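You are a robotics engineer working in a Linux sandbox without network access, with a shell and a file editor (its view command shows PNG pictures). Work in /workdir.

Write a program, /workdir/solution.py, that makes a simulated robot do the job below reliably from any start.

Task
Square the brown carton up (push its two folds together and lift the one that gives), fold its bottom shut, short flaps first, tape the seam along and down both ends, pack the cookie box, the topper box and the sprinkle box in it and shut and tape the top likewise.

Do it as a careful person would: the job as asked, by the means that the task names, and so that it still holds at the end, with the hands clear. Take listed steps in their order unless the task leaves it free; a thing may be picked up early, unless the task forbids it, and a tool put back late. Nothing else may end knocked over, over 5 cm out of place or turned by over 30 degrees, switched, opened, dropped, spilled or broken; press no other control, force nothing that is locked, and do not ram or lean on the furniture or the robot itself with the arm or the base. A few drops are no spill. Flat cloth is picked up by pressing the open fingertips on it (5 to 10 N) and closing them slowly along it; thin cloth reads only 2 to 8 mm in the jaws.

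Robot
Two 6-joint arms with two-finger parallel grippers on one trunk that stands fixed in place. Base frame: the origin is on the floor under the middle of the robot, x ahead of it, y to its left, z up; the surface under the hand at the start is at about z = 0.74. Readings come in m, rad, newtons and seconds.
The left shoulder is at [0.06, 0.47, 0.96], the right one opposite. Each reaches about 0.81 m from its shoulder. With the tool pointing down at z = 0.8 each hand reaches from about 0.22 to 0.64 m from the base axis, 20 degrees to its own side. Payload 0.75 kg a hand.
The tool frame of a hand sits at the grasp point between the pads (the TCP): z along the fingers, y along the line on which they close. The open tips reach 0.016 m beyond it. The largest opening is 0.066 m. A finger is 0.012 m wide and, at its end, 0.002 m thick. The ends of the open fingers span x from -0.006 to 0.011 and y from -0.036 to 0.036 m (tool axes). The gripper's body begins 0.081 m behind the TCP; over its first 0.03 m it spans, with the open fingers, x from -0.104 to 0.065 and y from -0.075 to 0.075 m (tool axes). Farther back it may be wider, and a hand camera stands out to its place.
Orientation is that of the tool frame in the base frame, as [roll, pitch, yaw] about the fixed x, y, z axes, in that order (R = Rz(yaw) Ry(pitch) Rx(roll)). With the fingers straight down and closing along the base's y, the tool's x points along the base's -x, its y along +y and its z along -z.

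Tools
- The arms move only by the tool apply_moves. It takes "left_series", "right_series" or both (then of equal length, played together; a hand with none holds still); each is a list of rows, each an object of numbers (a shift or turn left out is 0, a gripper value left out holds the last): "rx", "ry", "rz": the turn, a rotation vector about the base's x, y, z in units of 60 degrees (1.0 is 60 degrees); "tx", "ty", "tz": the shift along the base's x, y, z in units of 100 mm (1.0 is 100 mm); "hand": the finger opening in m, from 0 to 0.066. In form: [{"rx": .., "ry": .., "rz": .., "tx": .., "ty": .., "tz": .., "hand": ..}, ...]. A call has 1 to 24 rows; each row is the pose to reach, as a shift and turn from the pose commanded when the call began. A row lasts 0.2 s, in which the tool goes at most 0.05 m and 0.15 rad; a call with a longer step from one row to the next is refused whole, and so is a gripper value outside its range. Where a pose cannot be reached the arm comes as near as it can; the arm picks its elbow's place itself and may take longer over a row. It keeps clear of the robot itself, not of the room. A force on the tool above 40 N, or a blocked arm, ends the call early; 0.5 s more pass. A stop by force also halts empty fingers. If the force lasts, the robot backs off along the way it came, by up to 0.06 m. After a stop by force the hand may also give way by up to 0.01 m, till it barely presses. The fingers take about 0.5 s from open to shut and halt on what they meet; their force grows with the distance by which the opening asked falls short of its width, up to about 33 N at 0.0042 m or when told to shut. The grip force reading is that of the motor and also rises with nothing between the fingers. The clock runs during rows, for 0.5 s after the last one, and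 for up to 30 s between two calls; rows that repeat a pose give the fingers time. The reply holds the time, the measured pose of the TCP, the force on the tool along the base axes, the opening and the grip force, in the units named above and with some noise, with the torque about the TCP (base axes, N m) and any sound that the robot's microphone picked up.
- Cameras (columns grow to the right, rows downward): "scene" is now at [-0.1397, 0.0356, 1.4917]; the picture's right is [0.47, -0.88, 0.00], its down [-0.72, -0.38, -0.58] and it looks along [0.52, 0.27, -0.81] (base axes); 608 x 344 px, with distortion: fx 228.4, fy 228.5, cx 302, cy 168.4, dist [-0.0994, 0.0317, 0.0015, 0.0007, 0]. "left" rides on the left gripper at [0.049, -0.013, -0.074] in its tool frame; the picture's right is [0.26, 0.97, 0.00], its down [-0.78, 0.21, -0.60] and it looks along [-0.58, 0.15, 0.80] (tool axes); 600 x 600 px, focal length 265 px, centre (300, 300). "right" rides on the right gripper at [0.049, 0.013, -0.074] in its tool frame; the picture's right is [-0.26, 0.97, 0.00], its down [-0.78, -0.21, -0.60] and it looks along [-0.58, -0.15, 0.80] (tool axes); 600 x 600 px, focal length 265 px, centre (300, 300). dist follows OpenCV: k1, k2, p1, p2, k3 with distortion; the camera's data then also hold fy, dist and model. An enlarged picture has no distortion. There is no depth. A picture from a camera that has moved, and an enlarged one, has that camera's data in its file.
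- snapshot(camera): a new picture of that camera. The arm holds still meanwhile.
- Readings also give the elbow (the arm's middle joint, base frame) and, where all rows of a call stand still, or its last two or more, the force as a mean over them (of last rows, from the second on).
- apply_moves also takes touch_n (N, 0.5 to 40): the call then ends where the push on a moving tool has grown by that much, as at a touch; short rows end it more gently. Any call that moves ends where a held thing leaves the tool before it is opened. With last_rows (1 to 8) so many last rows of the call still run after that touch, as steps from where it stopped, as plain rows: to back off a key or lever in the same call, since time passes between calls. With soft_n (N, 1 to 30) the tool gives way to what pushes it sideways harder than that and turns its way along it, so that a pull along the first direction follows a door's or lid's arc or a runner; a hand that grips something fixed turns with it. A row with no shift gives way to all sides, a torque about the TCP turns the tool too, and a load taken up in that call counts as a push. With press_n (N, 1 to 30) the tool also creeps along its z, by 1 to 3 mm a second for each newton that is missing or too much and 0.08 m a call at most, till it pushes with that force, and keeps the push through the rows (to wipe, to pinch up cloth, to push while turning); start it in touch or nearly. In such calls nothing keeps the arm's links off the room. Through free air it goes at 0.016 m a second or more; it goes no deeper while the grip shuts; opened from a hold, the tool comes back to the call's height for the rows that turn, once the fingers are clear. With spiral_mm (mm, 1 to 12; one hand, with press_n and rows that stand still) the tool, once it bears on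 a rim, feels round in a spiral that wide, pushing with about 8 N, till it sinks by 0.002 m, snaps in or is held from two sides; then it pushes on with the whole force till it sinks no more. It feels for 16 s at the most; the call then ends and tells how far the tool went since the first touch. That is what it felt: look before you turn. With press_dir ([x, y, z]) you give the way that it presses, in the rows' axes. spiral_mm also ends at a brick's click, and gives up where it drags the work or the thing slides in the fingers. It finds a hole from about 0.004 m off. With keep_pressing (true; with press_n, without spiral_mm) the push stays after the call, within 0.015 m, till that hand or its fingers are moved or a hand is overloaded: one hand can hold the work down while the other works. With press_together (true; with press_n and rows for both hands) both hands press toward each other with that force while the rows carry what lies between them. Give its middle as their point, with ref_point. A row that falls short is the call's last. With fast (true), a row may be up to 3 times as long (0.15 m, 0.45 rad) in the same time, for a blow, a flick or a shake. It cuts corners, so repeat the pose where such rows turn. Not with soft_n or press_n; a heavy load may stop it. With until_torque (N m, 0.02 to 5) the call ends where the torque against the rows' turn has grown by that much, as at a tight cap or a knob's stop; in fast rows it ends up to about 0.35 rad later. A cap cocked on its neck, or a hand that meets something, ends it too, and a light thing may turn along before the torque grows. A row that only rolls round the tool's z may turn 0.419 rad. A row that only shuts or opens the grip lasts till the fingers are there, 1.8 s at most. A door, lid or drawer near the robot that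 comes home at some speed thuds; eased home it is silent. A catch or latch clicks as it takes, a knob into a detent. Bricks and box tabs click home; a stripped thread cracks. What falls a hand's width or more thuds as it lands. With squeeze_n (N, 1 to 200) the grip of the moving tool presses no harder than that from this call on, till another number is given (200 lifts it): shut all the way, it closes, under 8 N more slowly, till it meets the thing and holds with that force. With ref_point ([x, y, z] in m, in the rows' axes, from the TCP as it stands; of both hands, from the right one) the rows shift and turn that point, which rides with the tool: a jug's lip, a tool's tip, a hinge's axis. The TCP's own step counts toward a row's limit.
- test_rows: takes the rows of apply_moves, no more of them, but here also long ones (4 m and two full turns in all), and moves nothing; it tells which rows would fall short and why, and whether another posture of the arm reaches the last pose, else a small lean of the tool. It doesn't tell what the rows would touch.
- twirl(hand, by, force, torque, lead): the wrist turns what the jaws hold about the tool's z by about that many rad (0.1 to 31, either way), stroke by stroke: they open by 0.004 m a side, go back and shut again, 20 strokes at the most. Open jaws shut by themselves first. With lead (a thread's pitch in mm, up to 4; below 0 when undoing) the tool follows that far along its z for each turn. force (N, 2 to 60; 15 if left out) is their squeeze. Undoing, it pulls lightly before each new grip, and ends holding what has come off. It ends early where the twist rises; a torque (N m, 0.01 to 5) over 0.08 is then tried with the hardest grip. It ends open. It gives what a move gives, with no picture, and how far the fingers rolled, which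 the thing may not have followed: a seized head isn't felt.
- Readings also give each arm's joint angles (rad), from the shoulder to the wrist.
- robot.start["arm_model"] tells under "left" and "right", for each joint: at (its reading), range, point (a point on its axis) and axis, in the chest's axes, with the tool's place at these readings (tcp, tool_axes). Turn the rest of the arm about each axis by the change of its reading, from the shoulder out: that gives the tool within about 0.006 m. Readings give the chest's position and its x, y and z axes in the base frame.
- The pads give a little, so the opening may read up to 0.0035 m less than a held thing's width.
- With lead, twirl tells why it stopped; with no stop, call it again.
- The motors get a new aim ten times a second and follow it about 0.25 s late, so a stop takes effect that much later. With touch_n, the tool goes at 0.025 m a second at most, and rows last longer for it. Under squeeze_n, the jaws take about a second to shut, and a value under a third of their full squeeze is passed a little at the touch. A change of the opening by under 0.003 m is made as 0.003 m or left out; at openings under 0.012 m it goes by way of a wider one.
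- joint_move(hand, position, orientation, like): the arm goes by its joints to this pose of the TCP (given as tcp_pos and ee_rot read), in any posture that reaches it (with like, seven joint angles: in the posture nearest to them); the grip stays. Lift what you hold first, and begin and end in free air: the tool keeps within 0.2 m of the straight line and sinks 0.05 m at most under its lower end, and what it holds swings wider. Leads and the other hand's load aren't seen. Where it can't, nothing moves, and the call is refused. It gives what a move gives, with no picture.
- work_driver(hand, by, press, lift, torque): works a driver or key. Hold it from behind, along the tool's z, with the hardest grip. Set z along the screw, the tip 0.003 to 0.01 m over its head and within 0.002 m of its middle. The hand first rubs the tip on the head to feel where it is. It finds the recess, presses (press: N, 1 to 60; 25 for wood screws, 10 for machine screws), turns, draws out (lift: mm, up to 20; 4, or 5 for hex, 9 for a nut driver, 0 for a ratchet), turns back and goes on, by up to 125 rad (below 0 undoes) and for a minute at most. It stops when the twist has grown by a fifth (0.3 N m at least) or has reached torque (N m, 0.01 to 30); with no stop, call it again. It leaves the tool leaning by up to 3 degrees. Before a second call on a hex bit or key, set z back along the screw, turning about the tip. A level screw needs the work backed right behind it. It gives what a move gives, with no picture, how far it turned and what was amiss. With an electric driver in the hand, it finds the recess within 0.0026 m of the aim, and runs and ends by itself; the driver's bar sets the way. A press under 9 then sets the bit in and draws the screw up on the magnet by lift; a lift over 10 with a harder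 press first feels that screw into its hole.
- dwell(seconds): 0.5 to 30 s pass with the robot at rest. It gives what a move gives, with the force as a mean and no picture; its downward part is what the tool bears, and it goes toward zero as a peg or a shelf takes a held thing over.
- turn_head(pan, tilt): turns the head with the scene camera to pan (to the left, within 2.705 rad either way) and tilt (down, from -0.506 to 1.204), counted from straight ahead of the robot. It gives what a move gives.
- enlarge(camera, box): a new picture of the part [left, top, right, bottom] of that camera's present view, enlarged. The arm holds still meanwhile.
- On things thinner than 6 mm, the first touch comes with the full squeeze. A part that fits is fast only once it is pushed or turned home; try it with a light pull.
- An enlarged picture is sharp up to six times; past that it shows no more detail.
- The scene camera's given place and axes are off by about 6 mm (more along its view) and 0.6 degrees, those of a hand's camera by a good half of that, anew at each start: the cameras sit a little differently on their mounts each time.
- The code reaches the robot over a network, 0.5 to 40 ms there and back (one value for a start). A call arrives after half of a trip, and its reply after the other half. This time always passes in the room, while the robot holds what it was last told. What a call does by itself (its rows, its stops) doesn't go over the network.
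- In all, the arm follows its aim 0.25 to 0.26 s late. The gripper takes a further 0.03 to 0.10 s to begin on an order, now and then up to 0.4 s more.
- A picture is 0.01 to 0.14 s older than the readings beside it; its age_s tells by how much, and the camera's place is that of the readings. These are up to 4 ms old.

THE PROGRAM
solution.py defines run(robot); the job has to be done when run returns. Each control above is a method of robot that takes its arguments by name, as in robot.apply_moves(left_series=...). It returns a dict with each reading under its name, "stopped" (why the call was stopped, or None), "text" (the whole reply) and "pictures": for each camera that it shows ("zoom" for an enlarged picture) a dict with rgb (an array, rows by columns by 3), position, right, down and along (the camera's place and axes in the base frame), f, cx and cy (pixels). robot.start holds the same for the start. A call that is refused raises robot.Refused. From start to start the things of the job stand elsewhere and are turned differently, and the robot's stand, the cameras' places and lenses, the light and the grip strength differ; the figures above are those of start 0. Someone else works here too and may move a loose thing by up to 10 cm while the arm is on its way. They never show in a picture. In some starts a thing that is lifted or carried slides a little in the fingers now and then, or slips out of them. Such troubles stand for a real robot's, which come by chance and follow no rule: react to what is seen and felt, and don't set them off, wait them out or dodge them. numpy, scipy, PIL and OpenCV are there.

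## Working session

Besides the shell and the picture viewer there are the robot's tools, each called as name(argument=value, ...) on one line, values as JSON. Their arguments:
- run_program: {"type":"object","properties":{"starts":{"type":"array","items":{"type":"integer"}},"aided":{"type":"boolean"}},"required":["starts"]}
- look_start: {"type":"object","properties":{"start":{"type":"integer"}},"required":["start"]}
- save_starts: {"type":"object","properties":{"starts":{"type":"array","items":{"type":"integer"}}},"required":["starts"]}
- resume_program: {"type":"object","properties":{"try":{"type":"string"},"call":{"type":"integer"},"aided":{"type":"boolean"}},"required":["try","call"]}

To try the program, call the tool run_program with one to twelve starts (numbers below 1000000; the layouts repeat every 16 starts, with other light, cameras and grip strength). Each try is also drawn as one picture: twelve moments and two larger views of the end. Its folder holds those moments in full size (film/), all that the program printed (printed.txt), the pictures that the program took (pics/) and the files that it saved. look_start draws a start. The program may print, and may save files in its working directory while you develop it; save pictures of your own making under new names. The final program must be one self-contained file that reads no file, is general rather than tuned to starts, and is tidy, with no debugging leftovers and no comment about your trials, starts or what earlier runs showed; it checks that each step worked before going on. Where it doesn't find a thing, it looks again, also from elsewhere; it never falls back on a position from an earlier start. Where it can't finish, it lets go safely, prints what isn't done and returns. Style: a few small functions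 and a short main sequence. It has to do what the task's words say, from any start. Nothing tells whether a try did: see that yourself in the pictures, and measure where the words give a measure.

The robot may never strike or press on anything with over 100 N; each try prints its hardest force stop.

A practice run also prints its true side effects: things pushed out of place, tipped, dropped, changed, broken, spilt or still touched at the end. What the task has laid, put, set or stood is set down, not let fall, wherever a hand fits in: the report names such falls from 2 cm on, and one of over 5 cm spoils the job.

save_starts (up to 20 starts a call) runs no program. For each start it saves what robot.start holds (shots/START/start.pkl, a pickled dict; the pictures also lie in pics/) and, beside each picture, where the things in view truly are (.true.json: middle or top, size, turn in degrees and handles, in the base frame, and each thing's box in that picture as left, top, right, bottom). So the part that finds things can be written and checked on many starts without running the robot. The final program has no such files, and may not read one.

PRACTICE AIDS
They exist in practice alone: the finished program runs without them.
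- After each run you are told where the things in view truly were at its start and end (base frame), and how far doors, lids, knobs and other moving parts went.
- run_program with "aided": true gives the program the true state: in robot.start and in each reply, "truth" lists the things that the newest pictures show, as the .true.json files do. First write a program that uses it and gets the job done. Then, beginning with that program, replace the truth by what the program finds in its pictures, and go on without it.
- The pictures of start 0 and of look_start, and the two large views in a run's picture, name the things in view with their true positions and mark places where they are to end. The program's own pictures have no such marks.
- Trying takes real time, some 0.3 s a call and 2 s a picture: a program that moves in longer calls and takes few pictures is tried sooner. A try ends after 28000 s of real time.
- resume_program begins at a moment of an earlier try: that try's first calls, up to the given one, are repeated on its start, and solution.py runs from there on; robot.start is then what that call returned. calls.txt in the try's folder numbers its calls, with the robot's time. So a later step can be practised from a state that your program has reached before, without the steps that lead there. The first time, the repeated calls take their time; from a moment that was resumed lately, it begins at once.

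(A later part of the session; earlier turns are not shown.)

```bash
cd /workdir; ls; ls dev runs; cat dev/lib.py
```

```text
dev
pics
runs
shots
solution.py
st
start0
v
dev:
__pycache__
id1.py
id2.py
id3.py
lib.py
m
mont.py
ortho.py
ov1.py
p.sh
t1.py
t2.py
tab.py

runs:
002_start1
003_start8
004_start11
005_start11
006_start11
007_start11
007_start27
007_start8
008_start8
009_start11
010_start11
011_start11
012_start11
013_start11
014_start8
015_start24
015_start40
015_start56
015_start8
016_start8
017_start8
018_start11
019_start8
020_start11
021_start11
022_start11
023_start11
024_start11
025_start11
026_start11
027_start11
028_start11
029_start11
030_start11
031_start11
032_start11
033_start11
034_start11
035_start11
036_start11
037_start11
import os,re,numpy as np, time, pickle, cv2
from scipy.spatial.transform import Rotation as Rot
np.set_printoptions(precision=4,suppress=True,linewidth=170)
A=lambda *v: np.array(v if len(v)>1 else v[0],float)
X,Y,Z=np.eye(3)
rad=np.radians; deg=np.degrees
def unit(v): v=np.array(v,float); return v/np.linalg.norm(v)
def rot(axis,d): return Rot.from_rotvec(unit(axis)*rad(d)).as_matrix()
def rv(R): return Rot.from_matrix(R).as_rotvec()
def frame(z,y=None,x=None):
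    z=unit(z)
    if y is not None: y=A(y); y=unit(y-z*(y@z)); x=np.cross(y,z)
    else: x=A(x); x=unit(x-z*(x@z)); y=np.cross(z,x)
    return np.column_stack([x,y,z])
DOWN=frame(-Z,Y)
SH={'left':A(.06,.47,.96),'right':A(.06,-.47,.96)}
L1,L2,L3,OFF=.3059,.3,.1997,.1974
LIM=A([[-3.054,3.054],[-1.815,1.2217],[.035,3.107],[-3.054,3.054],[-1.8326,2.199],[-3.054,3.054]])
def Ry(a): return rot(Y,deg(a)) if a else np.eye(3)
def Rz(a): return rot(Z,deg(a)) if a else np.eye(3)
def fk(h,q):
    q=list(q); 
    if len(q)==7: del q[2]
    s=-1 if h=='left' else 1
    R=Rz(s*q[0]); e=SH[h]+R@Ry(q[1]+OFF)@Z*L1
    R=R@Ry(q[1]+q[2]); w=e+R@Z*L2
    R=R@Rz(s*q[3])@Ry(q[4])@Rz(s*q[5])
    return w+R@Z*L3,R,e,w
def ik(h,p,R,flip=False):
    s=-1 if h=='left' else 1
    w=p-R[:,2]*L3-SH[h]; a=np.arctan2(w[1],w[0]); r=np.hypot(w[0],w[1]); d=np.hypot(r,w[2])
    if d>L1+L2-1e-4: return None
    b=np.arctan2(r,w[2]); u=b-np.arccos((L1*L1+d*d-L2*L2)/(2*L1*d)); f=b+np.arccos((L2*L2+d*d-L1*L1)/(2*L2*d))
    M=(Rz(a)@Ry(f)).T@R
    q4=np.arccos(np.clip(M[2,2],-1,1)); q3=np.arctan2(M[1,2],M[0,2]); q5=np.arctan2(M[2,1],-M[2,0])
    if flip: q4=-q4; q3-=np.pi*np.sign(q3); q5-=np.pi*np.sign(q5)
    return A(s*a,u-OFF,f-u+OFF,s*q3,q4,s*q5)
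def margin(h,p,R):
    q=ik(h,p,R)
    if q is None: return -1
    return min((q-LIM[:,0]).min(),(LIM[:,1]-q).min())
def proj(c,P):
    d=np.asarray(P,float)-c['position']; z=d@c['along']; x=d@c['right']/z; y=d@c['down']/z
    if 'dist' in c:
        k1,k2,p1,p2,k3=c['dist']; r2=x*x+y*y; g=1+k1*r2+k2*r2*r2+k3*r2**3
        x,y=x*g+2*p1*x*y+p2*(r2+2*x*x),y*g+p1*(r2+2*y*y)+2*p2*x*y
    return np.stack([c['cx']+c['f']*x,c['cy']+c.get('fy',c['f'])*y],-1)
def sag(h,q):
    s=-1 if h=='left' else 1
    u=q[1]+OFF; f=q[1]+q[2]; a=s*q[3]; sf,cf=np.sin(f),np.cos(f)
    t=sf*np.cos(q[4])+cf*np.sin(q[4])*np.cos(a)
    g=A(0,.0162*np.sin(u)+.0118*sf+.002*t,.0072*sf+.0156*t,0,0,0)
    return g,A(.0037,0,.0059,.0031,.0032,.009)+.63*np.abs(g)
KJ=A(90,300,250,40,70,20)
def jac(h,q):
    J=np.zeros((6,6)); p,R,_,_=fk(h,q)
    for i in range(6):
        d=np.zeros(6); d[i]=1e-5; p2,R2,_,_=fk(h,q+d); J[:3,i]=(p2-p)/1e-5; J[3:,i]=rv(R2@R.T)/1e-5
    return J
def turnby(v): return Rot.from_rotvec(v).as_matrix()
class Bot:
    def __init__(s,robot,state=None):
        s.robot=robot; s.r=s.last=robot.start; s.n=0; s.t0=time.time(); s.cmd={}; s.aim={}; s.lean={}; s.q={}; s.scene=None; s.log=[]; s.push={h:np.zeros(3) for h in SH}
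        for h in SH:
            s.sync(h); s.aim[h]=(s.pose(h)[0]+A(0,0,.006 if h=='left' else .011),DOWN)
        if state: s.__dict__.update(pickle.load(open(state,'rb')))
        os.makedirs('st',exist_ok=True)
    def auto(s): pickle.dump({k:v for k,v in s.__dict__.items() if k not in('robot','r','last','t0','scene','log')},open(f'st/{s.n}.pkl','wb'))
    def save(s,name,**k):
        pickle.dump(dict(cmd=s.cmd,aim=s.aim,lean=s.lean,q=s.q,n=s.n,push=s.push,**k),open(f'/workdir/st/{name}.pkl','wb')); print('SAVED',name,'call',s.n)
    def pose(s,h): return A(s.r[h+'_tcp_pos']),Rot.from_euler('xyz',s.r[h+'_ee_rot']).as_matrix()
    def call(s,name,**k):
        r=getattr(s.robot,name)(**k); s.n+=1
        if 'clock' in r: s.r=r
        s.last=r
        odd={k:v for k,v in r.items() if not k.startswith(('left_','right_','chest','head')) and k not in('truth','pictures','stopped','text','clock') and 'allow a turn' not in k and 'stop' not in k}
        if odd and name not in('enlarge','snapshot'): print('   !!',s.n,str(odd)[:300])
        return r
    def sync(s,h):
        s.cmd[h]=s.pose(h); s.q[h]=np.delete(s.r[h+'_joint angles'],2); s.lean[h]=np.zeros(6)
        s.aim[h]=s.pose(h); s.push[h]=np.zeros(3)
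    def ahead(s,h,p,R,F):
        qs=[q for q in(ik(h,p,R),ik(h,p,R,True)) if q is not None]
        if not qs:
            if not s.warned: print('   ?? out of reach',h,p)
            s.warned=True; return p,R
        q=min(qs,key=lambda q:np.abs(q-s.q[h]).sum())
        if min((q-LIM[:,0]).min(),(LIM[:,1]-q).min())<.02 and not s.warned: print('   ?? limit',h,q); s.warned=True
        s.lean[h]=np.clip(s.lean[h]+(q-s.q[h])/.003,-1,1); s.q[h]=q; g,f=sag(h,q)
        if np.any(F): g=g-jac(h,q)[:3].T@F/KJ
        return fk(h,q-g+f*s.lean[h])[:2]
    def path(s,ways,speed=.15,turn=.55,hold=0,free=True,**kw):
        """ways: {hand:[(p,R,opening)...]} equal counts"""
        hs=list(ways); cur={h:tuple(s.cmd[h])+(s.push[h],) for h in hs}; rows={h:[] for h in hs}; s.warned=False
        for i in range(len(ways[hs[0]])):
            tg={}
            for h in hs:
                w=tuple(ways[h][i])+(None,None,None); tg[h]=(cur[h][0] if w[0] is None else A(w[0]),cur[h][1] if w[1] is None else w[1],w[2],cur[h][2] if w[3] is None else A(w[3]))
            n=max(1,*[int(np.ceil(max(np.linalg.norm(tg[h][0]-cur[h][0])/min(.042,speed*.2),np.linalg.norm(rv(tg[h][1]@cur[h][1].T))/min(.125,turn*.2),np.linalg.norm(tg[h][3]-cur[h][2])/4)-1e-6)) for h in hs])
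            for h in hs:
                v=rv(tg[h][1]@cur[h][1].T)
                for k in range(1,n+1): rows[h].append((cur[h][0]+(tg[h][0]-cur[h][0])*k/n,turnby(v*k/n)@cur[h][1],tg[h][2],cur[h][2]+(tg[h][3]-cur[h][2])*k/n))
                cur[h]=tg[h][:2]+tg[h][3:]
        for h in hs: rows[h]+=[rows[h][-1]]*hold
        N=len(rows[hs[0]])
        for a in range(0,N,23):
            args={}; end={}
            for h in hs:
                p0,R0=pp,RR=s.aim[h]; out=[]
                for p,R,g,F in rows[h][a:a+23]:
                    p,R=s.ahead(h,p,R,F); d=p-pp; v=rv(R@RR.T)
                    pp=pp+d*min(1,.0495/(np.linalg.norm(d)+1e-9)); RR=turnby(v*min(1,.148/(np.linalg.norm(v)+1e-9)))@RR
                    d=dict(zip(['tx','ty','tz','rx','ry','rz'],map(float,[*(pp-p0)*10,*rv(RR@R0.T)/rad(60)])))
                    if g is not None: d['hand']=float(g)
                    out.append(d)
                args[h+'_series']=out; end[h]=pp,RR
            r=s.call('apply_moves',**args,**kw)
            if r['stopped']:
                print('STOP',r['stopped'][:150])
                for h in SH: s.sync(h)
                return r['stopped']
            short=[h for h in hs if any(k.startswith(h+' hand out of reach') for k in r)]
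            if short:
                for h in hs: s.sync(h)
                return 'short'
            for h in hs: s.cmd[h]=rows[h][min(N,a+23)-1][:2]; s.aim[h]=end[h]; s.push[h]=rows[h][min(N,a+23)-1][3]
        for h in hs:
            if free is True or (free and h in free):
                p,R=s.pose(h); s.aim[h]=s.aim[h][0]+.6*(p-s.cmd[h][0]),turnby(.4*rv(R@s.cmd[h][1].T))@s.aim[h][1]
    def jump(s,h,p,R,flip=False):
        q=ik(h,p,R,flip); g,f=sag(h,q); s.lean[h]=np.sign(q-s.q[h]); s.q[h]=q; qa=q-g+f*s.lean[h]; pa,Ra=fk(h,qa)[:2]
        r=s.call('joint_move',hand=h,position=list(map(float,pa)),orientation=list(map(float,Rot.from_matrix(Ra).as_euler('xyz'))),like=list(map(float,np.insert(qa,2,0))))
        if r['stopped']: print('STOP',r['stopped'][:150]); s.sync(h); return r['stopped']
        s.cmd[h]=A(p),R; s.aim[h]=pa,Ra; s.push[h]=np.zeros(3)
        d=np.delete(r[h+'_joint angles'],2)-q
        if np.abs(d).max()>.2: print('   ?? posture',h,q,d)
    def go(s,h,p=None,R=None,g=None,F=None,**kw): return s.path({h:[(p,R,g,F)]},**kw)
    def both(s,l,r,**kw): return s.path({'left':[l],'right':[r]},**kw)
    def two(s,W,**k): return s.path({'left':[w[0] for w in W],'right':[w[1] for w in W]},**k)
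    def by(s,h,d,**kw): return s.go(h,s.cmd[h][0]+A(d),**kw)
    def grip(s,h,g,**kw): return s.go(h,g=g,**kw)
    def show(s,tag='',hs=('left','right')):
        s.auto()
        s.log.append((tag,dict(s.aim),dict(s.push),{k:v for k,v in s.r.items() if k not in('pictures','truth','text')})); pickle.dump(s.log,open('log.pkl','wb'))
        o=f'[{s.n} t={s.r["clock"]:.0f} rt={time.time()-s.t0:.0f}] {tag}'
        for h in hs:
            p,R=s.pose(h); o+=f' | {h[0]} p={p.round(3)} e={np.round((p-s.cmd[h][0])*1000).astype(int)} r={np.round(deg(rv(R@s.cmd[h][1].T))).astype(int)} F={A(s.r[h+"_ft_force"]).round().astype(int)} w={s.r[h+"_grip_width"]*1000:.1f}'
        for k in s.r:
            if 'sound' in k or 'hear' in k: o+=f' {k}={s.r[k]}'
        print(o)
    def snap(s,cam='scene'): return s.call('snapshot',camera=cam)['pictures'][cam]
    def zoom(s,P,half,cam='scene',c=None):
        if c is None:
            if cam=='scene' and getattr(s,'scene',None) is not None: c=s.scene
            else: c=s.snap(cam)
        if cam=='scene': s.scene=c
        u,v=proj(c,P); h=half*c['f']/((A(P)-c['position'])@c['along']); H,W=c['rgb'].shape[:2]; w=h*W/H
        return s.call('enlarge',camera=cam,box=[int(max(0,u-w)),int(max(0,v-h)),int(min(W,u+w)),int(min(H,v+h))])['pictures']['zoom']
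    def head(s,pan,tilt): s.call('turn_head',pan=pan,tilt=tilt); s.scene=None
    def truth(s): return {t['name'].replace('brown carton','c'):t for t in s.last.get('truth',[])}
    def angles(s,tag=''):
        T=s.truth(); c,R=carton(s); print('   ',tag,' '.join(sorted(k[2].upper()*(k[2:6]=='back')+k[2]*(k[2:6]!='back')+k.split()[2][0]+'=%.0f'%t['now'] for k,t in T.items() if 'now' in t and (abs(t['now'])>.7))),c.round(3),'yaw %.0f'%deg(np.arctan2(R[1,0],R[0,0])),'w',R[:,2].round(2))

TIP=A(0,0,.016)
def tip(p,R,t=TIP): return (A(p)-R@t,R)

def camtool(h):
    s=1 if h=='right' else -1
    return A(.049,s*.013,-.074)

ROLLER=A(.1415,-.0505,0)
def gungrip(beta,x=-.05,z=0.):
    """tool pose in the gun's frame"""
    return A(x,-.017,z),rot(Y,-beta)@DOWN
def gunpose(d,psi):
    """gun axes for travel direction d and lean psi"""
    d=unit(d); xg=-Z*np.cos(rad(psi))-d*np.sin(rad(psi)); zg=np.cross(Z,d)
    return np.column_stack([xg,np.cross(zg,xg),zg])
def holding(grip,P,G,pt=ROLLER):
    return A(P)+G@(grip[0]-pt),G@grip[1]
def trace(h,poses,q0,verbose=True):
    """follow the nearest IK branch; returns worst margin, worst joint rate per tool step"""
    q=A(q0); worst=9; rate=0; p0,R0=poses[0]; out=[]
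    for p1,R1 in poses:
        v=rv(R1@R0.T); n=max(1,int(max(np.linalg.norm(p1-p0)/.01,np.linalg.norm(v)/.03)))
        for k in range(1,n+1):
            p,R=p0+(p1-p0)*k/n,turnby(v*k/n)@R0
            qs=[ik(h,p,R),ik(h,p,R,True)]
            if qs[0] is None: worst=-1; continue
            for c in qs: c[[3,5]]+=2*np.pi*np.round((q[[3,5]]-c[[3,5]])/2/np.pi)
            c=min(qs,key=lambda c:np.abs(c-q).sum())
            if out: rate=max(rate,np.abs(c-q).max())
            q=c; worst=min(worst,(q-LIM[:,0]).min(),(LIM[:,1]-q).min())
        out.append(q); p0,R0=p1,R1
        if verbose: print('  ',p1.round(3),q.round(2),'wrist',fk(h,q)[3].round(2),'%.2f %.2f'%(worst,rate))
    return worst,rate,q
import os,re
def startno(): return int(re.search(r'start(\d+)',os.getcwd()).group(1))
def carton(b):
    """true frame of a squared carton: centre, columns u (left->right wall), v (front->back), w (bottom->top)"""
    T=b.truth(); m=[];t=[]
    W={'front':A(0,-.0765,0),'back':A(0,.0765,0),'left':A(-.1115,0,0),'right':A(.1115,0,0)}
    for k,p in W.items():
        for e,s in(('bottom',-1),('top',1)):
            f=T.get(f'c {k} {e} flap')
            if f: m.append(p+Z*s*(.048 if k in('front','back') else .0445)); t.append(f['pivot'])
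        f=T.get(f'c {k} wall')
        if f: m.append(p); t.append(f['centre'])
    m=A(m);t=A(t); best=None
    for sg in(1,-1):
        mm=m*A(sg,1,1); r,e=Rot.align_vectors(t-t.mean(0),mm-mm.mean(0))
        if best is None or e<best[0]: best=e,sg,t.mean(0)-r.apply(mm.mean(0)),r.as_matrix()
    return best[2],best[3]

def side(h,C,Q,gap,lean=35,line=45):
    s=1 if h=='left' else -1
    u=rot(Y,line-90)@Z
    z=-s*Y*np.cos(rad(lean))-u*np.sin(rad(lean))
    return tip(C+Q@(s*Y*gap),Q@frame(z,x=-u))

def pinch(C,Q,s,gam=33,at=(-.105,0,.022)):
    return C+Q@(A(at)+s*.1115*Y),Q@rot(Y,gam-90)@DOWN
def probe(b,h,poses):
    p0,R0=b.aim[h]
    rows=[dict(zip(['tx','ty','tz','rx','ry','rz'],map(float,[*(p-p0)*10,*rv(R@R0.T)/rad(60)]))) for p,R in poses]
    r=b.robot.test_rows(**{h+'_series':rows}); b.n+=1
    return r

def standing(b,near=0):
    """centre and yaw (deg, within 90 of near) of the standing carton"""
    c,R=carton(b); a=deg(np.arctan2(R[1,0],R[0,0])); return c,(a-near+90)%180-90+near
HS=(('left',1),('right',-1))
def resume(robot,run,n):
    import glob
    b=Bot(robot,glob.glob(f'/workdir/runs/{run:03d}_*')[0]+f'/st/{n}.pkl'); return b
def yaw_to(b,e,a1):
    c,a0=standing(b,-90)
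    def pin(c,a,up=0,g=None):
        Q=rot(Z,a); return (c+Q@A(0,-.0765,.106+up),Q@DOWN,g)
    b.both((b.cmd['left'][0]+A(0,0,.06),),(b.cmd['right'][0]+A(0,0,.06),))
    b.go('left',A(.33,.28,1.05),DOWN)
    b.path({'right':[pin(c,a0,.06,.04),pin(c,a0)]})
    b.path({'right':[pin(c,a0,g=0)]},free=False,hold=1)
    b.path({'right':[pin(c+(e-c)*k,a0+(a1-a0)*k,.001) for k in np.linspace(0,1,5)[1:]]},free=False)
    b.path({'right':[pin(e,a1,0,.04)]},free=False,hold=1); b.by('right',(0,0,.05))
def true_gun(b):
    t=b.truth()['red tape gun']; p,R=b.pose('right'); c=A(t['centre']); v=c-A(t['handles'][0])
    G=Rot.align_vectors([unit(v),-R[:,1]],[unit([.0934,.017,0]),Y],weights=[1,1])[0].as_matrix()
    return c,G
def true_grip(b):
    c,G=true_gun(b); p,R=b.pose('right'); return G.T@(p-c),G.T@R

RZ=rot(Z,180)
GRIP=(A(-.04,-.017,-.009),DOWN@RZ)
def rearing(P0,yaw,steps=((0,7,0),(12,15,.15),(24,35,.5),(32,65,1))):
    """tool poses that stand the gun up on its nose, which stays on the table"""
    out=[]; foot=A(P0)+rot(Z,yaw)@(ROLLER-.029*Z)
    for pitch,roll,k in steps:
        G=rot(Z,yaw+k*(-15-yaw))@rot(Y,pitch)@rot(X,roll); low=.012*np.hypot(G[2,0],G[2,1])
        out.append(holding(GRIP,foot+Z*(low-.002),G,ROLLER-.029*Z))
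    return out
```

```bash
cd /workdir; cat solution.py; cat dev/m; cat dev/ortho.py; cat dev/tab.py; python3 dev/tab.py
```

```text
import sys; sys.path.insert(0,'/workdir/dev')
from lib import *
def run(robot):
    b=resume(robot,35,137); h='right'
    c,a=standing(b); Q=rot(Z,a); d=-Q@X; l=Q@Y
    def look(tag,cam=False):
        b.auto(); cg,G=true_gun(b); r=cg+G@ROLLER-standing(b)[0]; g=true_grip(b)
        print(b.n,tag,'roller s,l,z',np.round(A(r@d,r@l,r[2])*1000,1),'beta %.0f'%-deg(rv(g[1]@GRIP[1].T))[1],'Tq %.2f'%(A(b.r['right_wrist_torque'])@l),b.r['right_grip_width'],b.r['right_ft_force'])
        if cam: b.zoom(c+.05*Z,.16)
    P=lambda s,z,psi,F=(0,0,0): holding(g,c+d*s+Z*z,gunpose(d,psi))+(None,A(F)+2.5*Z)
    g=true_grip(b)
    tq=lambda:round(A(b.r['right_wrist_torque'])@l,2)
    b.path({h:[P(.135,.03,62)]},speed=.03,free=False,hold=3); print('free',tq())
    b.path({h:[P(.131,.03,62)]},speed=.03,free=False,hold=3); print('free',tq())
    for F in np.arange(0,9,.5):
        b.path({h:[P(.1253,.03-F*.001,62,-d*F)]},speed=.03,free=False,hold=3); print(F,tq(),b.r.get('heard'),end='; ')
        if b.r.get('heard'): break
    print()
    b.path({h:[P(.14,.01,62)]},speed=.03,free=False,hold=3); print('free',tq())
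    b.path({h:[P(.14,.01,35)]},speed=.03,free=False,hold=3)
    for s in(.135,.13,.125,.12): b.path({h:[P(s,.01,35,-d*3)]},speed=.03,free=False,hold=1); look('blade')
#!/bin/bash
# m cols scale [pattern] [run]: montage of the latest run's pictures -> v/a.png
cd /workdir; rm -f v/a.png; d=${4:-$(ls -d runs/* | tail -1)}
python dev/mont.py v/a.png $1 $2 $(ls $d/pics/*.png | grep -v '/000_' | grep -E "${3:-zoom|left|right}" | tail -${N:-12})
import sys,json; sys.path.insert(0,'/workdir/dev')
from lib import *
from PIL import Image
def loadcam(f):
    c=json.load(open(f[:-4]+'.json')); c={k:(A(v) if isinstance(v,list) and k!='size' else v) for k,v in c.items()}
    c['rgb']=np.array(Image.open(f).convert('RGB')); return c
def ortho(c,o,ex,ey,xr,yr,res=.0005,grid=.02):
    xs=np.arange(*xr,res); ys=np.arange(yr[1],yr[0],-res); XX,YY=np.meshgrid(xs,ys)
    P=o+XX[...,None]*ex+YY[...,None]*ey; uv=proj(c,P).astype(np.float32)
    im=cv2.remap(c['rgb'],uv[...,0]-.5,uv[...,1]-.5,cv2.INTER_LINEAR).copy()
    if grid:
        for x in np.arange(np.ceil(xr[0]/grid)*grid,xr[1],grid):
            i=int((x-xr[0])/res); im[::4,min(i,im.shape[1]-1)]=(0,255,255); cv2.putText(im,'%d'%round(x*1000),(i,12),0,.35,(0,0,255))
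        for y in np.arange(np.ceil(yr[0]/grid)*grid,yr[1],grid):
            i=int((yr[1]-y)/res); im[min(i,im.shape[0]-1),::4]=(0,255,255); cv2.putText(im,'%d'%round(y*1000),(0,i),0,.35,(0,0,255))
    return im
import json,glob
from PIL import Image
for s in range(16):
    th={}
    for c in ['scene','left','right']:
        for t in json.load(open(f'shots/{s}/pics/000_{c}.true.json'))['things']:
            th.setdefault(t['name'],t)
    print('---',s)
    for n in ['brown carton','brown carton inside','cookie box','topper box','sprinkle box','red tape gun']:
        t=th.get(n)
        if t: print('  ',n,t.get('centre',t.get('top')),t['size'],t['yaw'],t.get('handles',''))
    print('   others',[n for n in th if not n.startswith('brown') and n not in ['cookie box','topper box','sprinkle box','red tape gun']])
for k in range(2):
    im=Image.new('RGB',(608*3,344*3))
    for i in range(8):
        im.paste(Image.open(f'shots/{k*8+i}/pics/000_scene.png'),(608*(i%3),344*(i//3)))
    im.save(f'v/all{k}.png')
--- 0
   brown carton [0.351, 0.137, 0.742] [0.22, 0.096, 0.004] -71.0 
   brown carton inside [0.312, 0.124, 0.818] [0.208, 0.138] -71.0 
   cookie box [0.591, 0.167, 0.759] [0.115, 0.056, 0.038] 154.0 
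   topper box [0.59, 0.387, 0.757] [0.095, 0.05, 0.034] -179.0 
   sprinkle box [0.588, -0.134, 0.758] [0.075, 0.046, 0.036] 13.0 
   red tape gun [0.468, -0.303, 0.769] [0.307, 0.125, 0.058] 20.0 [[0.386, -0.351, 0.769]]
   others []
--- 1
   brown carton [0.411, 0.215, 0.742] [0.22, 0.096, 0.004] -117.0 
   brown carton inside [0.374, 0.234, 0.818] [0.208, 0.138] -117.0 
   cookie box [0.343, 0.423, 0.759] [0.115, 0.056, 0.038] 58.0 
   topper box [0.607, 0.373, 0.757] [0.095, 0.05, 0.034] -74.0 
   sprinkle box [0.494, -0.097, 0.758] [0.075, 0.046, 0.036] 51.0 
   red tape gun [0.466, -0.264, 0.769] [0.307, 0.125, 0.058] 9.0 [[0.376, -0.296, 0.769]]
   others []
--- 2
   brown carton [0.452, 0.147, 0.742] [0.22, 0.096, 0.004] -96.0 
   brown carton inside [0.41, 0.152, 0.818] [0.208, 0.138] -96.0 
   cookie box [0.42, 0.376, 0.759] [0.115, 0.056, 0.038] -104.0 
   topper box [0.707, 0.406, 0.757] [0.095, 0.05, 0.034] 91.0 
   sprinkle box [0.695, -0.283, 0.758] [0.075, 0.046, 0.036] 101.0 
   red tape gun [0.448, -0.285, 0.769] [0.307, 0.125, 0.058] 10.0 [[0.359, -0.318, 0.769]]
   others []
--- 3
   brown carton [0.387, 0.044, 0.742] [0.22, 0.096, 0.004] -95.0 
   brown carton inside [0.345, 0.048, 0.818] [0.208, 0.138] -95.0 
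   cookie box [0.31, 0.327, 0.759] [0.115, 0.056, 0.038] -99.0 
   topper box [0.507, 0.229, 0.757] [0.095, 0.05, 0.034] 64.0 
   sprinkle box [0.57, -0.108, 0.758] [0.075, 0.046, 0.036] 128.0 
   red tape gun [0.42, -0.284, 0.769] [0.307, 0.125, 0.058] -1.0 [[0.326, -0.3, 0.769]]
   others ['carton leaflet']
--- 4
   brown carton [0.365, 0.117, 0.742] [0.22, 0.096, 0.004] -62.0 
   brown carton inside [0.328, 0.097, 0.818] [0.208, 0.138] -62.0 
   cookie box [0.338, 0.438, 0.759] [0.115, 0.056, 0.038] -24.0 
   topper box [0.596, 0.213, 0.757] [0.095, 0.05, 0.034] -17.0 
   sprinkle box [0.576, -0.162, 0.758] [0.075, 0.046, 0.036] 57.0 
   red tape gun [0.43, -0.326, 0.769] [0.307, 0.125, 0.058] 14.0 [[0.343, -0.364, 0.769]]
   others []
--- 5
   brown carton [0.426, 0.137, 0.742] [0.22, 0.096, 0.004] -83.0 
   brown carton inside [0.384, 0.132, 0.818] [0.208, 0.138] -83.0 
   cookie box [0.296, 0.398, 0.759] [0.115, 0.056, 0.038] -134.0 
   topper box [0.541, 0.361, 0.757] [0.095, 0.05, 0.034] -118.0 
   sprinkle box [0.625, -0.099, 0.758] [0.075, 0.046, 0.036] 102.0 
   red tape gun [0.463, -0.319, 0.769] [0.307, 0.125, 0.058] 2.0 [[0.37, -0.341, 0.769]]
   others []
--- 6
   brown carton inside [0.422, 0.075, 0.818] [0.208, 0.138] -98.0 
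   cookie box [0.72, 0.322, 0.759] [0.115, 0.056, 0.038] -143.0 
   topper box [0.686, 0.15, 0.757] [0.095, 0.05, 0.034] 50.0 
   sprinkle box [0.633, -0.189, 0.758] [0.075, 0.046, 0.036] 139.0 
   red tape gun [0.532, -0.335, 0.769] [0.307, 0.125, 0.058] 8.0 [[0.441, -0.365, 0.769]]
   others []
--- 7
   brown carton [0.419, 0.026, 0.742] [0.22, 0.096, 0.004] -107.0 
   brown carton inside [0.379, 0.038, 0.818] [0.208, 0.138] -107.0 
   cookie box [0.391, 0.32, 0.759] [0.115, 0.056, 0.038] -148.0 
   topper box [0.512, 0.263, 0.757] [0.095, 0.05, 0.034] 104.0 
   sprinkle box [0.634, -0.058, 0.758] [0.075, 0.046, 0.036] -57.0 
   others []
--- 8
   brown carton [0.423, 0.14, 0.742] [0.22, 0.096, 0.004] -90.0 
   brown carton inside [0.381, 0.14, 0.818] [0.208, 0.138] -90.0 
   cookie box [0.437, 0.342, 0.759] [0.115, 0.056, 0.038] 0.0 
   topper box [0.613, 0.227, 0.757] [0.095, 0.05, 0.034] -118.0 
   sprinkle box [0.621, -0.114, 0.758] [0.075, 0.046, 0.036] -77.0 
   red tape gun [0.452, -0.321, 0.769] [0.307, 0.125, 0.058] 10.0 [[0.363, -0.354, 0.769]]
   others []
--- 9
   brown carton [0.403, 0.156, 0.742] [0.22, 0.096, 0.004] -79.0 
   brown carton inside [0.362, 0.148, 0.818] [0.208, 0.138] -79.0 
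   cookie box [0.357, 0.359, 0.759] [0.115, 0.056, 0.038] -105.0 
   topper box [0.617, 0.263, 0.757] [0.095, 0.05, 0.034] 78.0 
   sprinkle box [0.537, -0.158, 0.758] [0.075, 0.046, 0.036] 6.0 
   red tape gun [0.456, -0.324, 0.769] [0.307, 0.125, 0.058] 4.0 [[0.364, -0.347, 0.769]]
   others []
--- 10
   brown carton [0.392, 0.167, 0.742] [0.22, 0.096, 0.004] 1.0 
   brown carton inside [0.392, 0.125, 0.818] [0.208, 0.138] 1.0 
   cookie box [0.548, 0.383, 0.759] [0.115, 0.056, 0.038] -126.0 
   topper box [0.391, 0.394, 0.757] [0.095, 0.05, 0.034] -60.0 
   sprinkle box [0.55, -0.141, 0.758] [0.075, 0.046, 0.036] 77.0 
   red tape gun [0.445, -0.319, 0.769] [0.307, 0.125, 0.058] 0.0 [[0.352, -0.336, 0.769]]
   others []
--- 11
   brown carton inside [0.381, 0.14, 0.818] [0.208, 0.138] -90.0 
   cookie box [0.619, 0.215, 0.759] [0.115, 0.056, 0.038] -132.0 
   topper box [0.625, 0.426, 0.757] [0.095, 0.05, 0.034] 88.0 
   sprinkle box [0.505, -0.179, 0.758] [0.075, 0.046, 0.036] 169.0 
   red tape gun [0.452, -0.321, 0.769] [0.307, 0.125, 0.058] 10.0 [[0.363, -0.354, 0.769]]
   others []
--- 12
   brown carton inside [0.441, 0.164, 0.818] [0.208, 0.138] -118.0 
   cookie box [0.378, 0.411, 0.759] [0.115, 0.056, 0.038] -59.0 
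   topper box [0.621, 0.363, 0.757] [0.095, 0.05, 0.034] -39.0 
   sprinkle box [0.548, -0.12, 0.758] [0.075, 0.046, 0.036] 45.0 
   red tape gun [0.438, -0.314, 0.769] [0.307, 0.125, 0.058] 18.0 [[0.355, -0.36, 0.769]]
   others []
--- 13
   brown carton [0.324, 0.243, 0.742] [0.22, 0.096, 0.004] -80.0 
   brown carton inside [0.282, 0.236, 0.818] [0.208, 0.138] -80.0 
   cookie box [0.449, 0.414, 0.759] [0.115, 0.056, 0.038] 170.0 
   topper box [0.596, 0.278, 0.757] [0.095, 0.05, 0.034] 12.0 
   sprinkle box [0.572, -0.066, 0.758] [0.075, 0.046, 0.036] -8.0 
   red tape gun [0.412, -0.208, 0.769] [0.307, 0.125, 0.058] 0.0 [[0.319, -0.225, 0.769]]
   others []
--- 14
   brown carton [0.388, 0.118, 0.742] [0.22, 0.096, 0.004] -49.0 
   brown carton inside [0.356, 0.091, 0.818] [0.208, 0.138] -49.0 
   cookie box [0.324, 0.354, 0.759] [0.115, 0.056, 0.038] 106.0 
   topper box [0.671, 0.388, 0.757] [0.095, 0.05, 0.034] -119.0 
   sprinkle box [0.681, -0.229, 0.758] [0.075, 0.046, 0.036] 101.0 
   red tape gun [0.396, -0.309, 0.769] [0.307, 0.125, 0.058] 25.0 [[0.319, -0.364, 0.769]]
   others []
--- 15
   brown carton [0.444, 0.106, 0.742] [0.22, 0.096, 0.004] -83.0 
   brown carton inside [0.402, 0.101, 0.818] [0.208, 0.138] -83.0 
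   cookie box [0.398, 0.349, 0.759] [0.115, 0.056, 0.038] 34.0 
   topper box [0.6, 0.415, 0.757] [0.095, 0.05, 0.034] 54.0 
   sprinkle box [0.659, -0.224, 0.758] [0.075, 0.046, 0.036] 99.0 
   others []
```

```bash
cd /workdir; ls runs/022_start11 runs/011_start11; for r in 011 013 022 026 029; do echo "=========== $r"; cat runs/${r}_start11/solution.py; done
```

```text
runs/011_start11:
calls.txt
film
film.png
log.pkl
pics
printed.txt
solution.py

runs/022_start11:
calls.txt
film
film.png
log.pkl
pics
printed.txt
solution.py
st
=========== 011
import sys; sys.path.insert(0,'/workdir/dev')
from lib import *
def run(robot):
    b=Bot(robot); b.head(0.1,.95)
    C=A(.423,.07,.8); x=.423; yl=.25; yr=-.12
    def look(tag): b.show(tag); b.zoom(C,.17); b.angles()
    RL=rot(X,-45)@DOWN; RR=rot(X,40)@DOWN
    P=lambda y,z,R:tip((x,y,z),R)
    b.both(P(yl+.012,.84,RL)+(0,),P(yr-.012,.84,RR)+(0,),speed=.22)
    b.both(P(yl+.012,.765,RL),P(yr-.012,.765,RR)); b.show('above')
    b.both(P(yl+.012,.738,RL),P(yr-.012,.738,RR),free=False); b.show('down')
    zl,zr=[(b.pose(h)[0]+b.pose(h)[1]@TIP)[2] for h in SH]; print(zl,zr); zl+=.001; zr+=.007
    b.both(P(yl+.012,zl,RL),P(yr-.012,zr,RR),free=False)
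    b.both(P(yl-.002,zl,RL),P(yr+.002,zr,RR),speed=.05,free=False); b.show('in')
    for F in (6,12,18):
        b.both((None,None,None,(0,-F,0)),(None,None,None,(0,F,0)),free=False); b.show(F); b.angles()
        if F==6:
            for h in SH: b.zoom(b.pose(h)[0]+b.pose(h)[1]@TIP,.03,h)
    for a,F in ((7,18),(14,12),(25,8)):
        t=rad(a); b.both((None,None,None,(0,-F,0)),P(yr+.002+.15*(1-np.cos(t)),zr-.005+.15*np.sin(t),RR)+(None,(0,F,0)),speed=.04,free=False); look(f'arc{a}')
    b.save('open25',zl=zl,zr=zr)
=========== 013
import sys; sys.path.insert(0,'/workdir/dev')
from lib import *
def run(robot):
    b=Bot(robot,'/workdir/st/open95.pkl'); zl,zr=b.zl,b.zr
    C=A(.423,.16,.82); x=.423; yl=.25; yr=-.12
    def look(tag): b.show(tag); b.zoom(C,.17); b.angles()
    RL=rot(X,-45)@DOWN; RR=rot(X,40)@DOWN
    P=lambda y,z,R:tip((x,y,z),R)
    def at(a,F): t=rad(a); return P(yr+.002+.15*(1-np.cos(t)),zr-.005+.15*np.sin(t),RR)+(None,(0,0,-F))
    b.path({'right':[at(95,10)]},speed=.06,free=False); look('press')
    b.by('left',(0,.05,.03),free=False); b.by('left',(-.1,.08,.15)); look('left away')
    b.path({'right':[at(105,8),at(115,6),at(125,4)]},speed=.06,free=False); look('125')
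    for a in (135,150,165):
        b.path({'right':[at(a-5,3),at(a,3)]},speed=.06,free=False); look(a)
        b.path({'right':[at(k,0) for k in range(a-10,79,-10)]},speed=.1,free=False); b.by('right',(0,-.04,.03)); look('released')
        T=b.truth(); w=T['c left wall']['now']; e=A(T['c back wall']['pivot']); print(w,e)
        yr=T['c inside']['top'][1]-.26
        w=int(w); b.go('right',P(e[1]+.01,e[2]+.03,RR)[0])
        b.path({'right':[tip((x,e[1]+.002,e[2]+.002),RR)+(None,(0,0,-8))]+[at(k,8 if k<110 else 4) for k in range(w+5,a,10)]},speed=.06,free=False)
=========== 022
import sys; sys.path.insert(0,'/workdir/dev')
from lib import *
HS=(('left',1),('right',-1))
def run(robot):
    b=Bot(robot,'/workdir/runs/020_start11/st/32.pkl')
    C=A(.40,.06,.87)
    def look(tag): b.show(tag); b.zoom(C,.2); b.angles()
    def two(W,**k): return b.path({'left':[w[0] for w in W],'right':[w[1] for w in W]},**k)
    c,_=carton(b); I=np.eye(3)
    hold=lambda c,a=0,g=None:[pinch(c,rot(Y,a),s)+(g,) for h,s in HS]
    b.both(*[(p+A(0,-.05*(s<0),0),rot(Y,25)@R,.066) for (p,R,g),(h,s) in zip(hold(c+A(-.08,0,.12)),HS)])
    two([hold(c+A(-.06,0,.05)),hold(c+A(-.045,0,.02))]); two([hold(c)],speed=.08); look('at')
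    two([hold(c,g=0)],hold=2,free=False); look('held')
    two([hold(c+A(-.01,-.02,.06),8)],free=False); look('lifted')
    e=A(.35,.01,.864)
    two([hold(A(.38,.03,.915),45),hold(e+A(0,0,.03),80),hold(e+A(0,0,.012),90)],free=False); look('turned')
    two([hold(e,90)],free=False,speed=.05); look('down')
    two([hold(e,90,.04)],free=False,hold=1); look('open')
    two([[(p+A(-.01,0,.045),rot(Y,-20)@R) for p,R,g in hold(e,90)]],free=False); look('free')
=========== 026
import sys; sys.path.insert(0,'/workdir/dev')
from lib import *
def run(robot):
    b=resume(robot,23,59); b.n=60; two=b.two
    C=A(.36,.0,.9)
    def look(tag,z=False):
        b.show(tag)
        if z: b.zoom(C,.17)
        b.angles()
    c,a=standing(b,90); Q=rot(Z,a-90)
    def arc(a,rho=.052,off=.004,up=0,g=None,t=22):
        s_,c_=np.sin(rad(a)),np.cos(rad(a))
        return [tip(c+Q@A(0,s*(.1115-rho*s_+off*c_),.0445+rho*c_+off*s_+up),Q@rot(X,-s*t)@DOWN)+(g,) for h,s in HS]
    two([arc(a) for a in(70,90,105,120,130)],free=False,speed=.08); b.angles('130'); b.call('dwell',seconds=8); b.angles('held')
    two([arc(90,up=.01),arc(60,up=.02)],free=False); b.angles('free'); b.call('dwell',seconds=3); b.angles('free 3s')
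    two([arc(90,.045,t=15),arc(110,.04,t=10),arc(130,.035,t=5),arc(150,.032,t=0)],free=False,speed=.05); look('150',1)
    two([arc(170,.03,t=-3)],free=False,speed=.05); look('170',1)
    two([arc(120,.035,t=5),arc(90,up=.01),arc(60,up=.02)],free=False); look('free',1)
=========== 029
import sys; sys.path.insert(0,'/workdir/dev')
from lib import *
def run(robot):
    b=resume(robot,26,70); b.n=71; two=b.two
    C=A(.40,.0,.9)
    def look(tag): b.show(tag); b.zoom(C,.19); b.angles()
    yaw_to(b,A(.415,0,.864),-12); b.show('yawed')
    c,a=standing(b); Q=rot(Z,a)
    def arc(a,rho=.042,off=.004,up=0,g=None):
        s_,c_=np.sin(rad(a)),np.cos(rad(a))
        return [tip(c+Q@A(0,s*(.0765-rho*s_+off*c_),.048+rho*c_+off*s_+up),Q@rot(X,-s*35)@DOWN)+(g,) for h,s in HS]
    two([arc(0,.11,.025,g=0),arc(0,.06,off=.02)])
    two([arc(a,.06) for a in(0,15,30)],free=False,speed=.05)
    two([arc(45,.055)],free=False,speed=.05); b.angles()
    if b.truth()['c front bottom flap']['now']<20: return
    two([arc(60,.05),arc(75,.045),arc(90)],free=False,speed=.05); look('90')
    two([arc(105,.04),arc(120,.035)],free=False,speed=.05); look('120')
    two([arc(90,up=.01),arc(50,up=.06)],free=False); look('free')
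    b.go('right',A(.36,-.28,1.02),DOWN,.066)
    c,a=standing(b); Q=rot(Z,a)
    hold=lambda up,F=0: tip(c+Q@A(-.075,0,.0515+up),Q@rot(Y,-20)@DOWN)+(.06,-Z*F)
    b.path({'left':[hold(.09),hold(.05)]}); look('above')
    b.path({'left':[hold(0),hold(0,4)]},free=False,speed=.05,hold=2); look('held')
```

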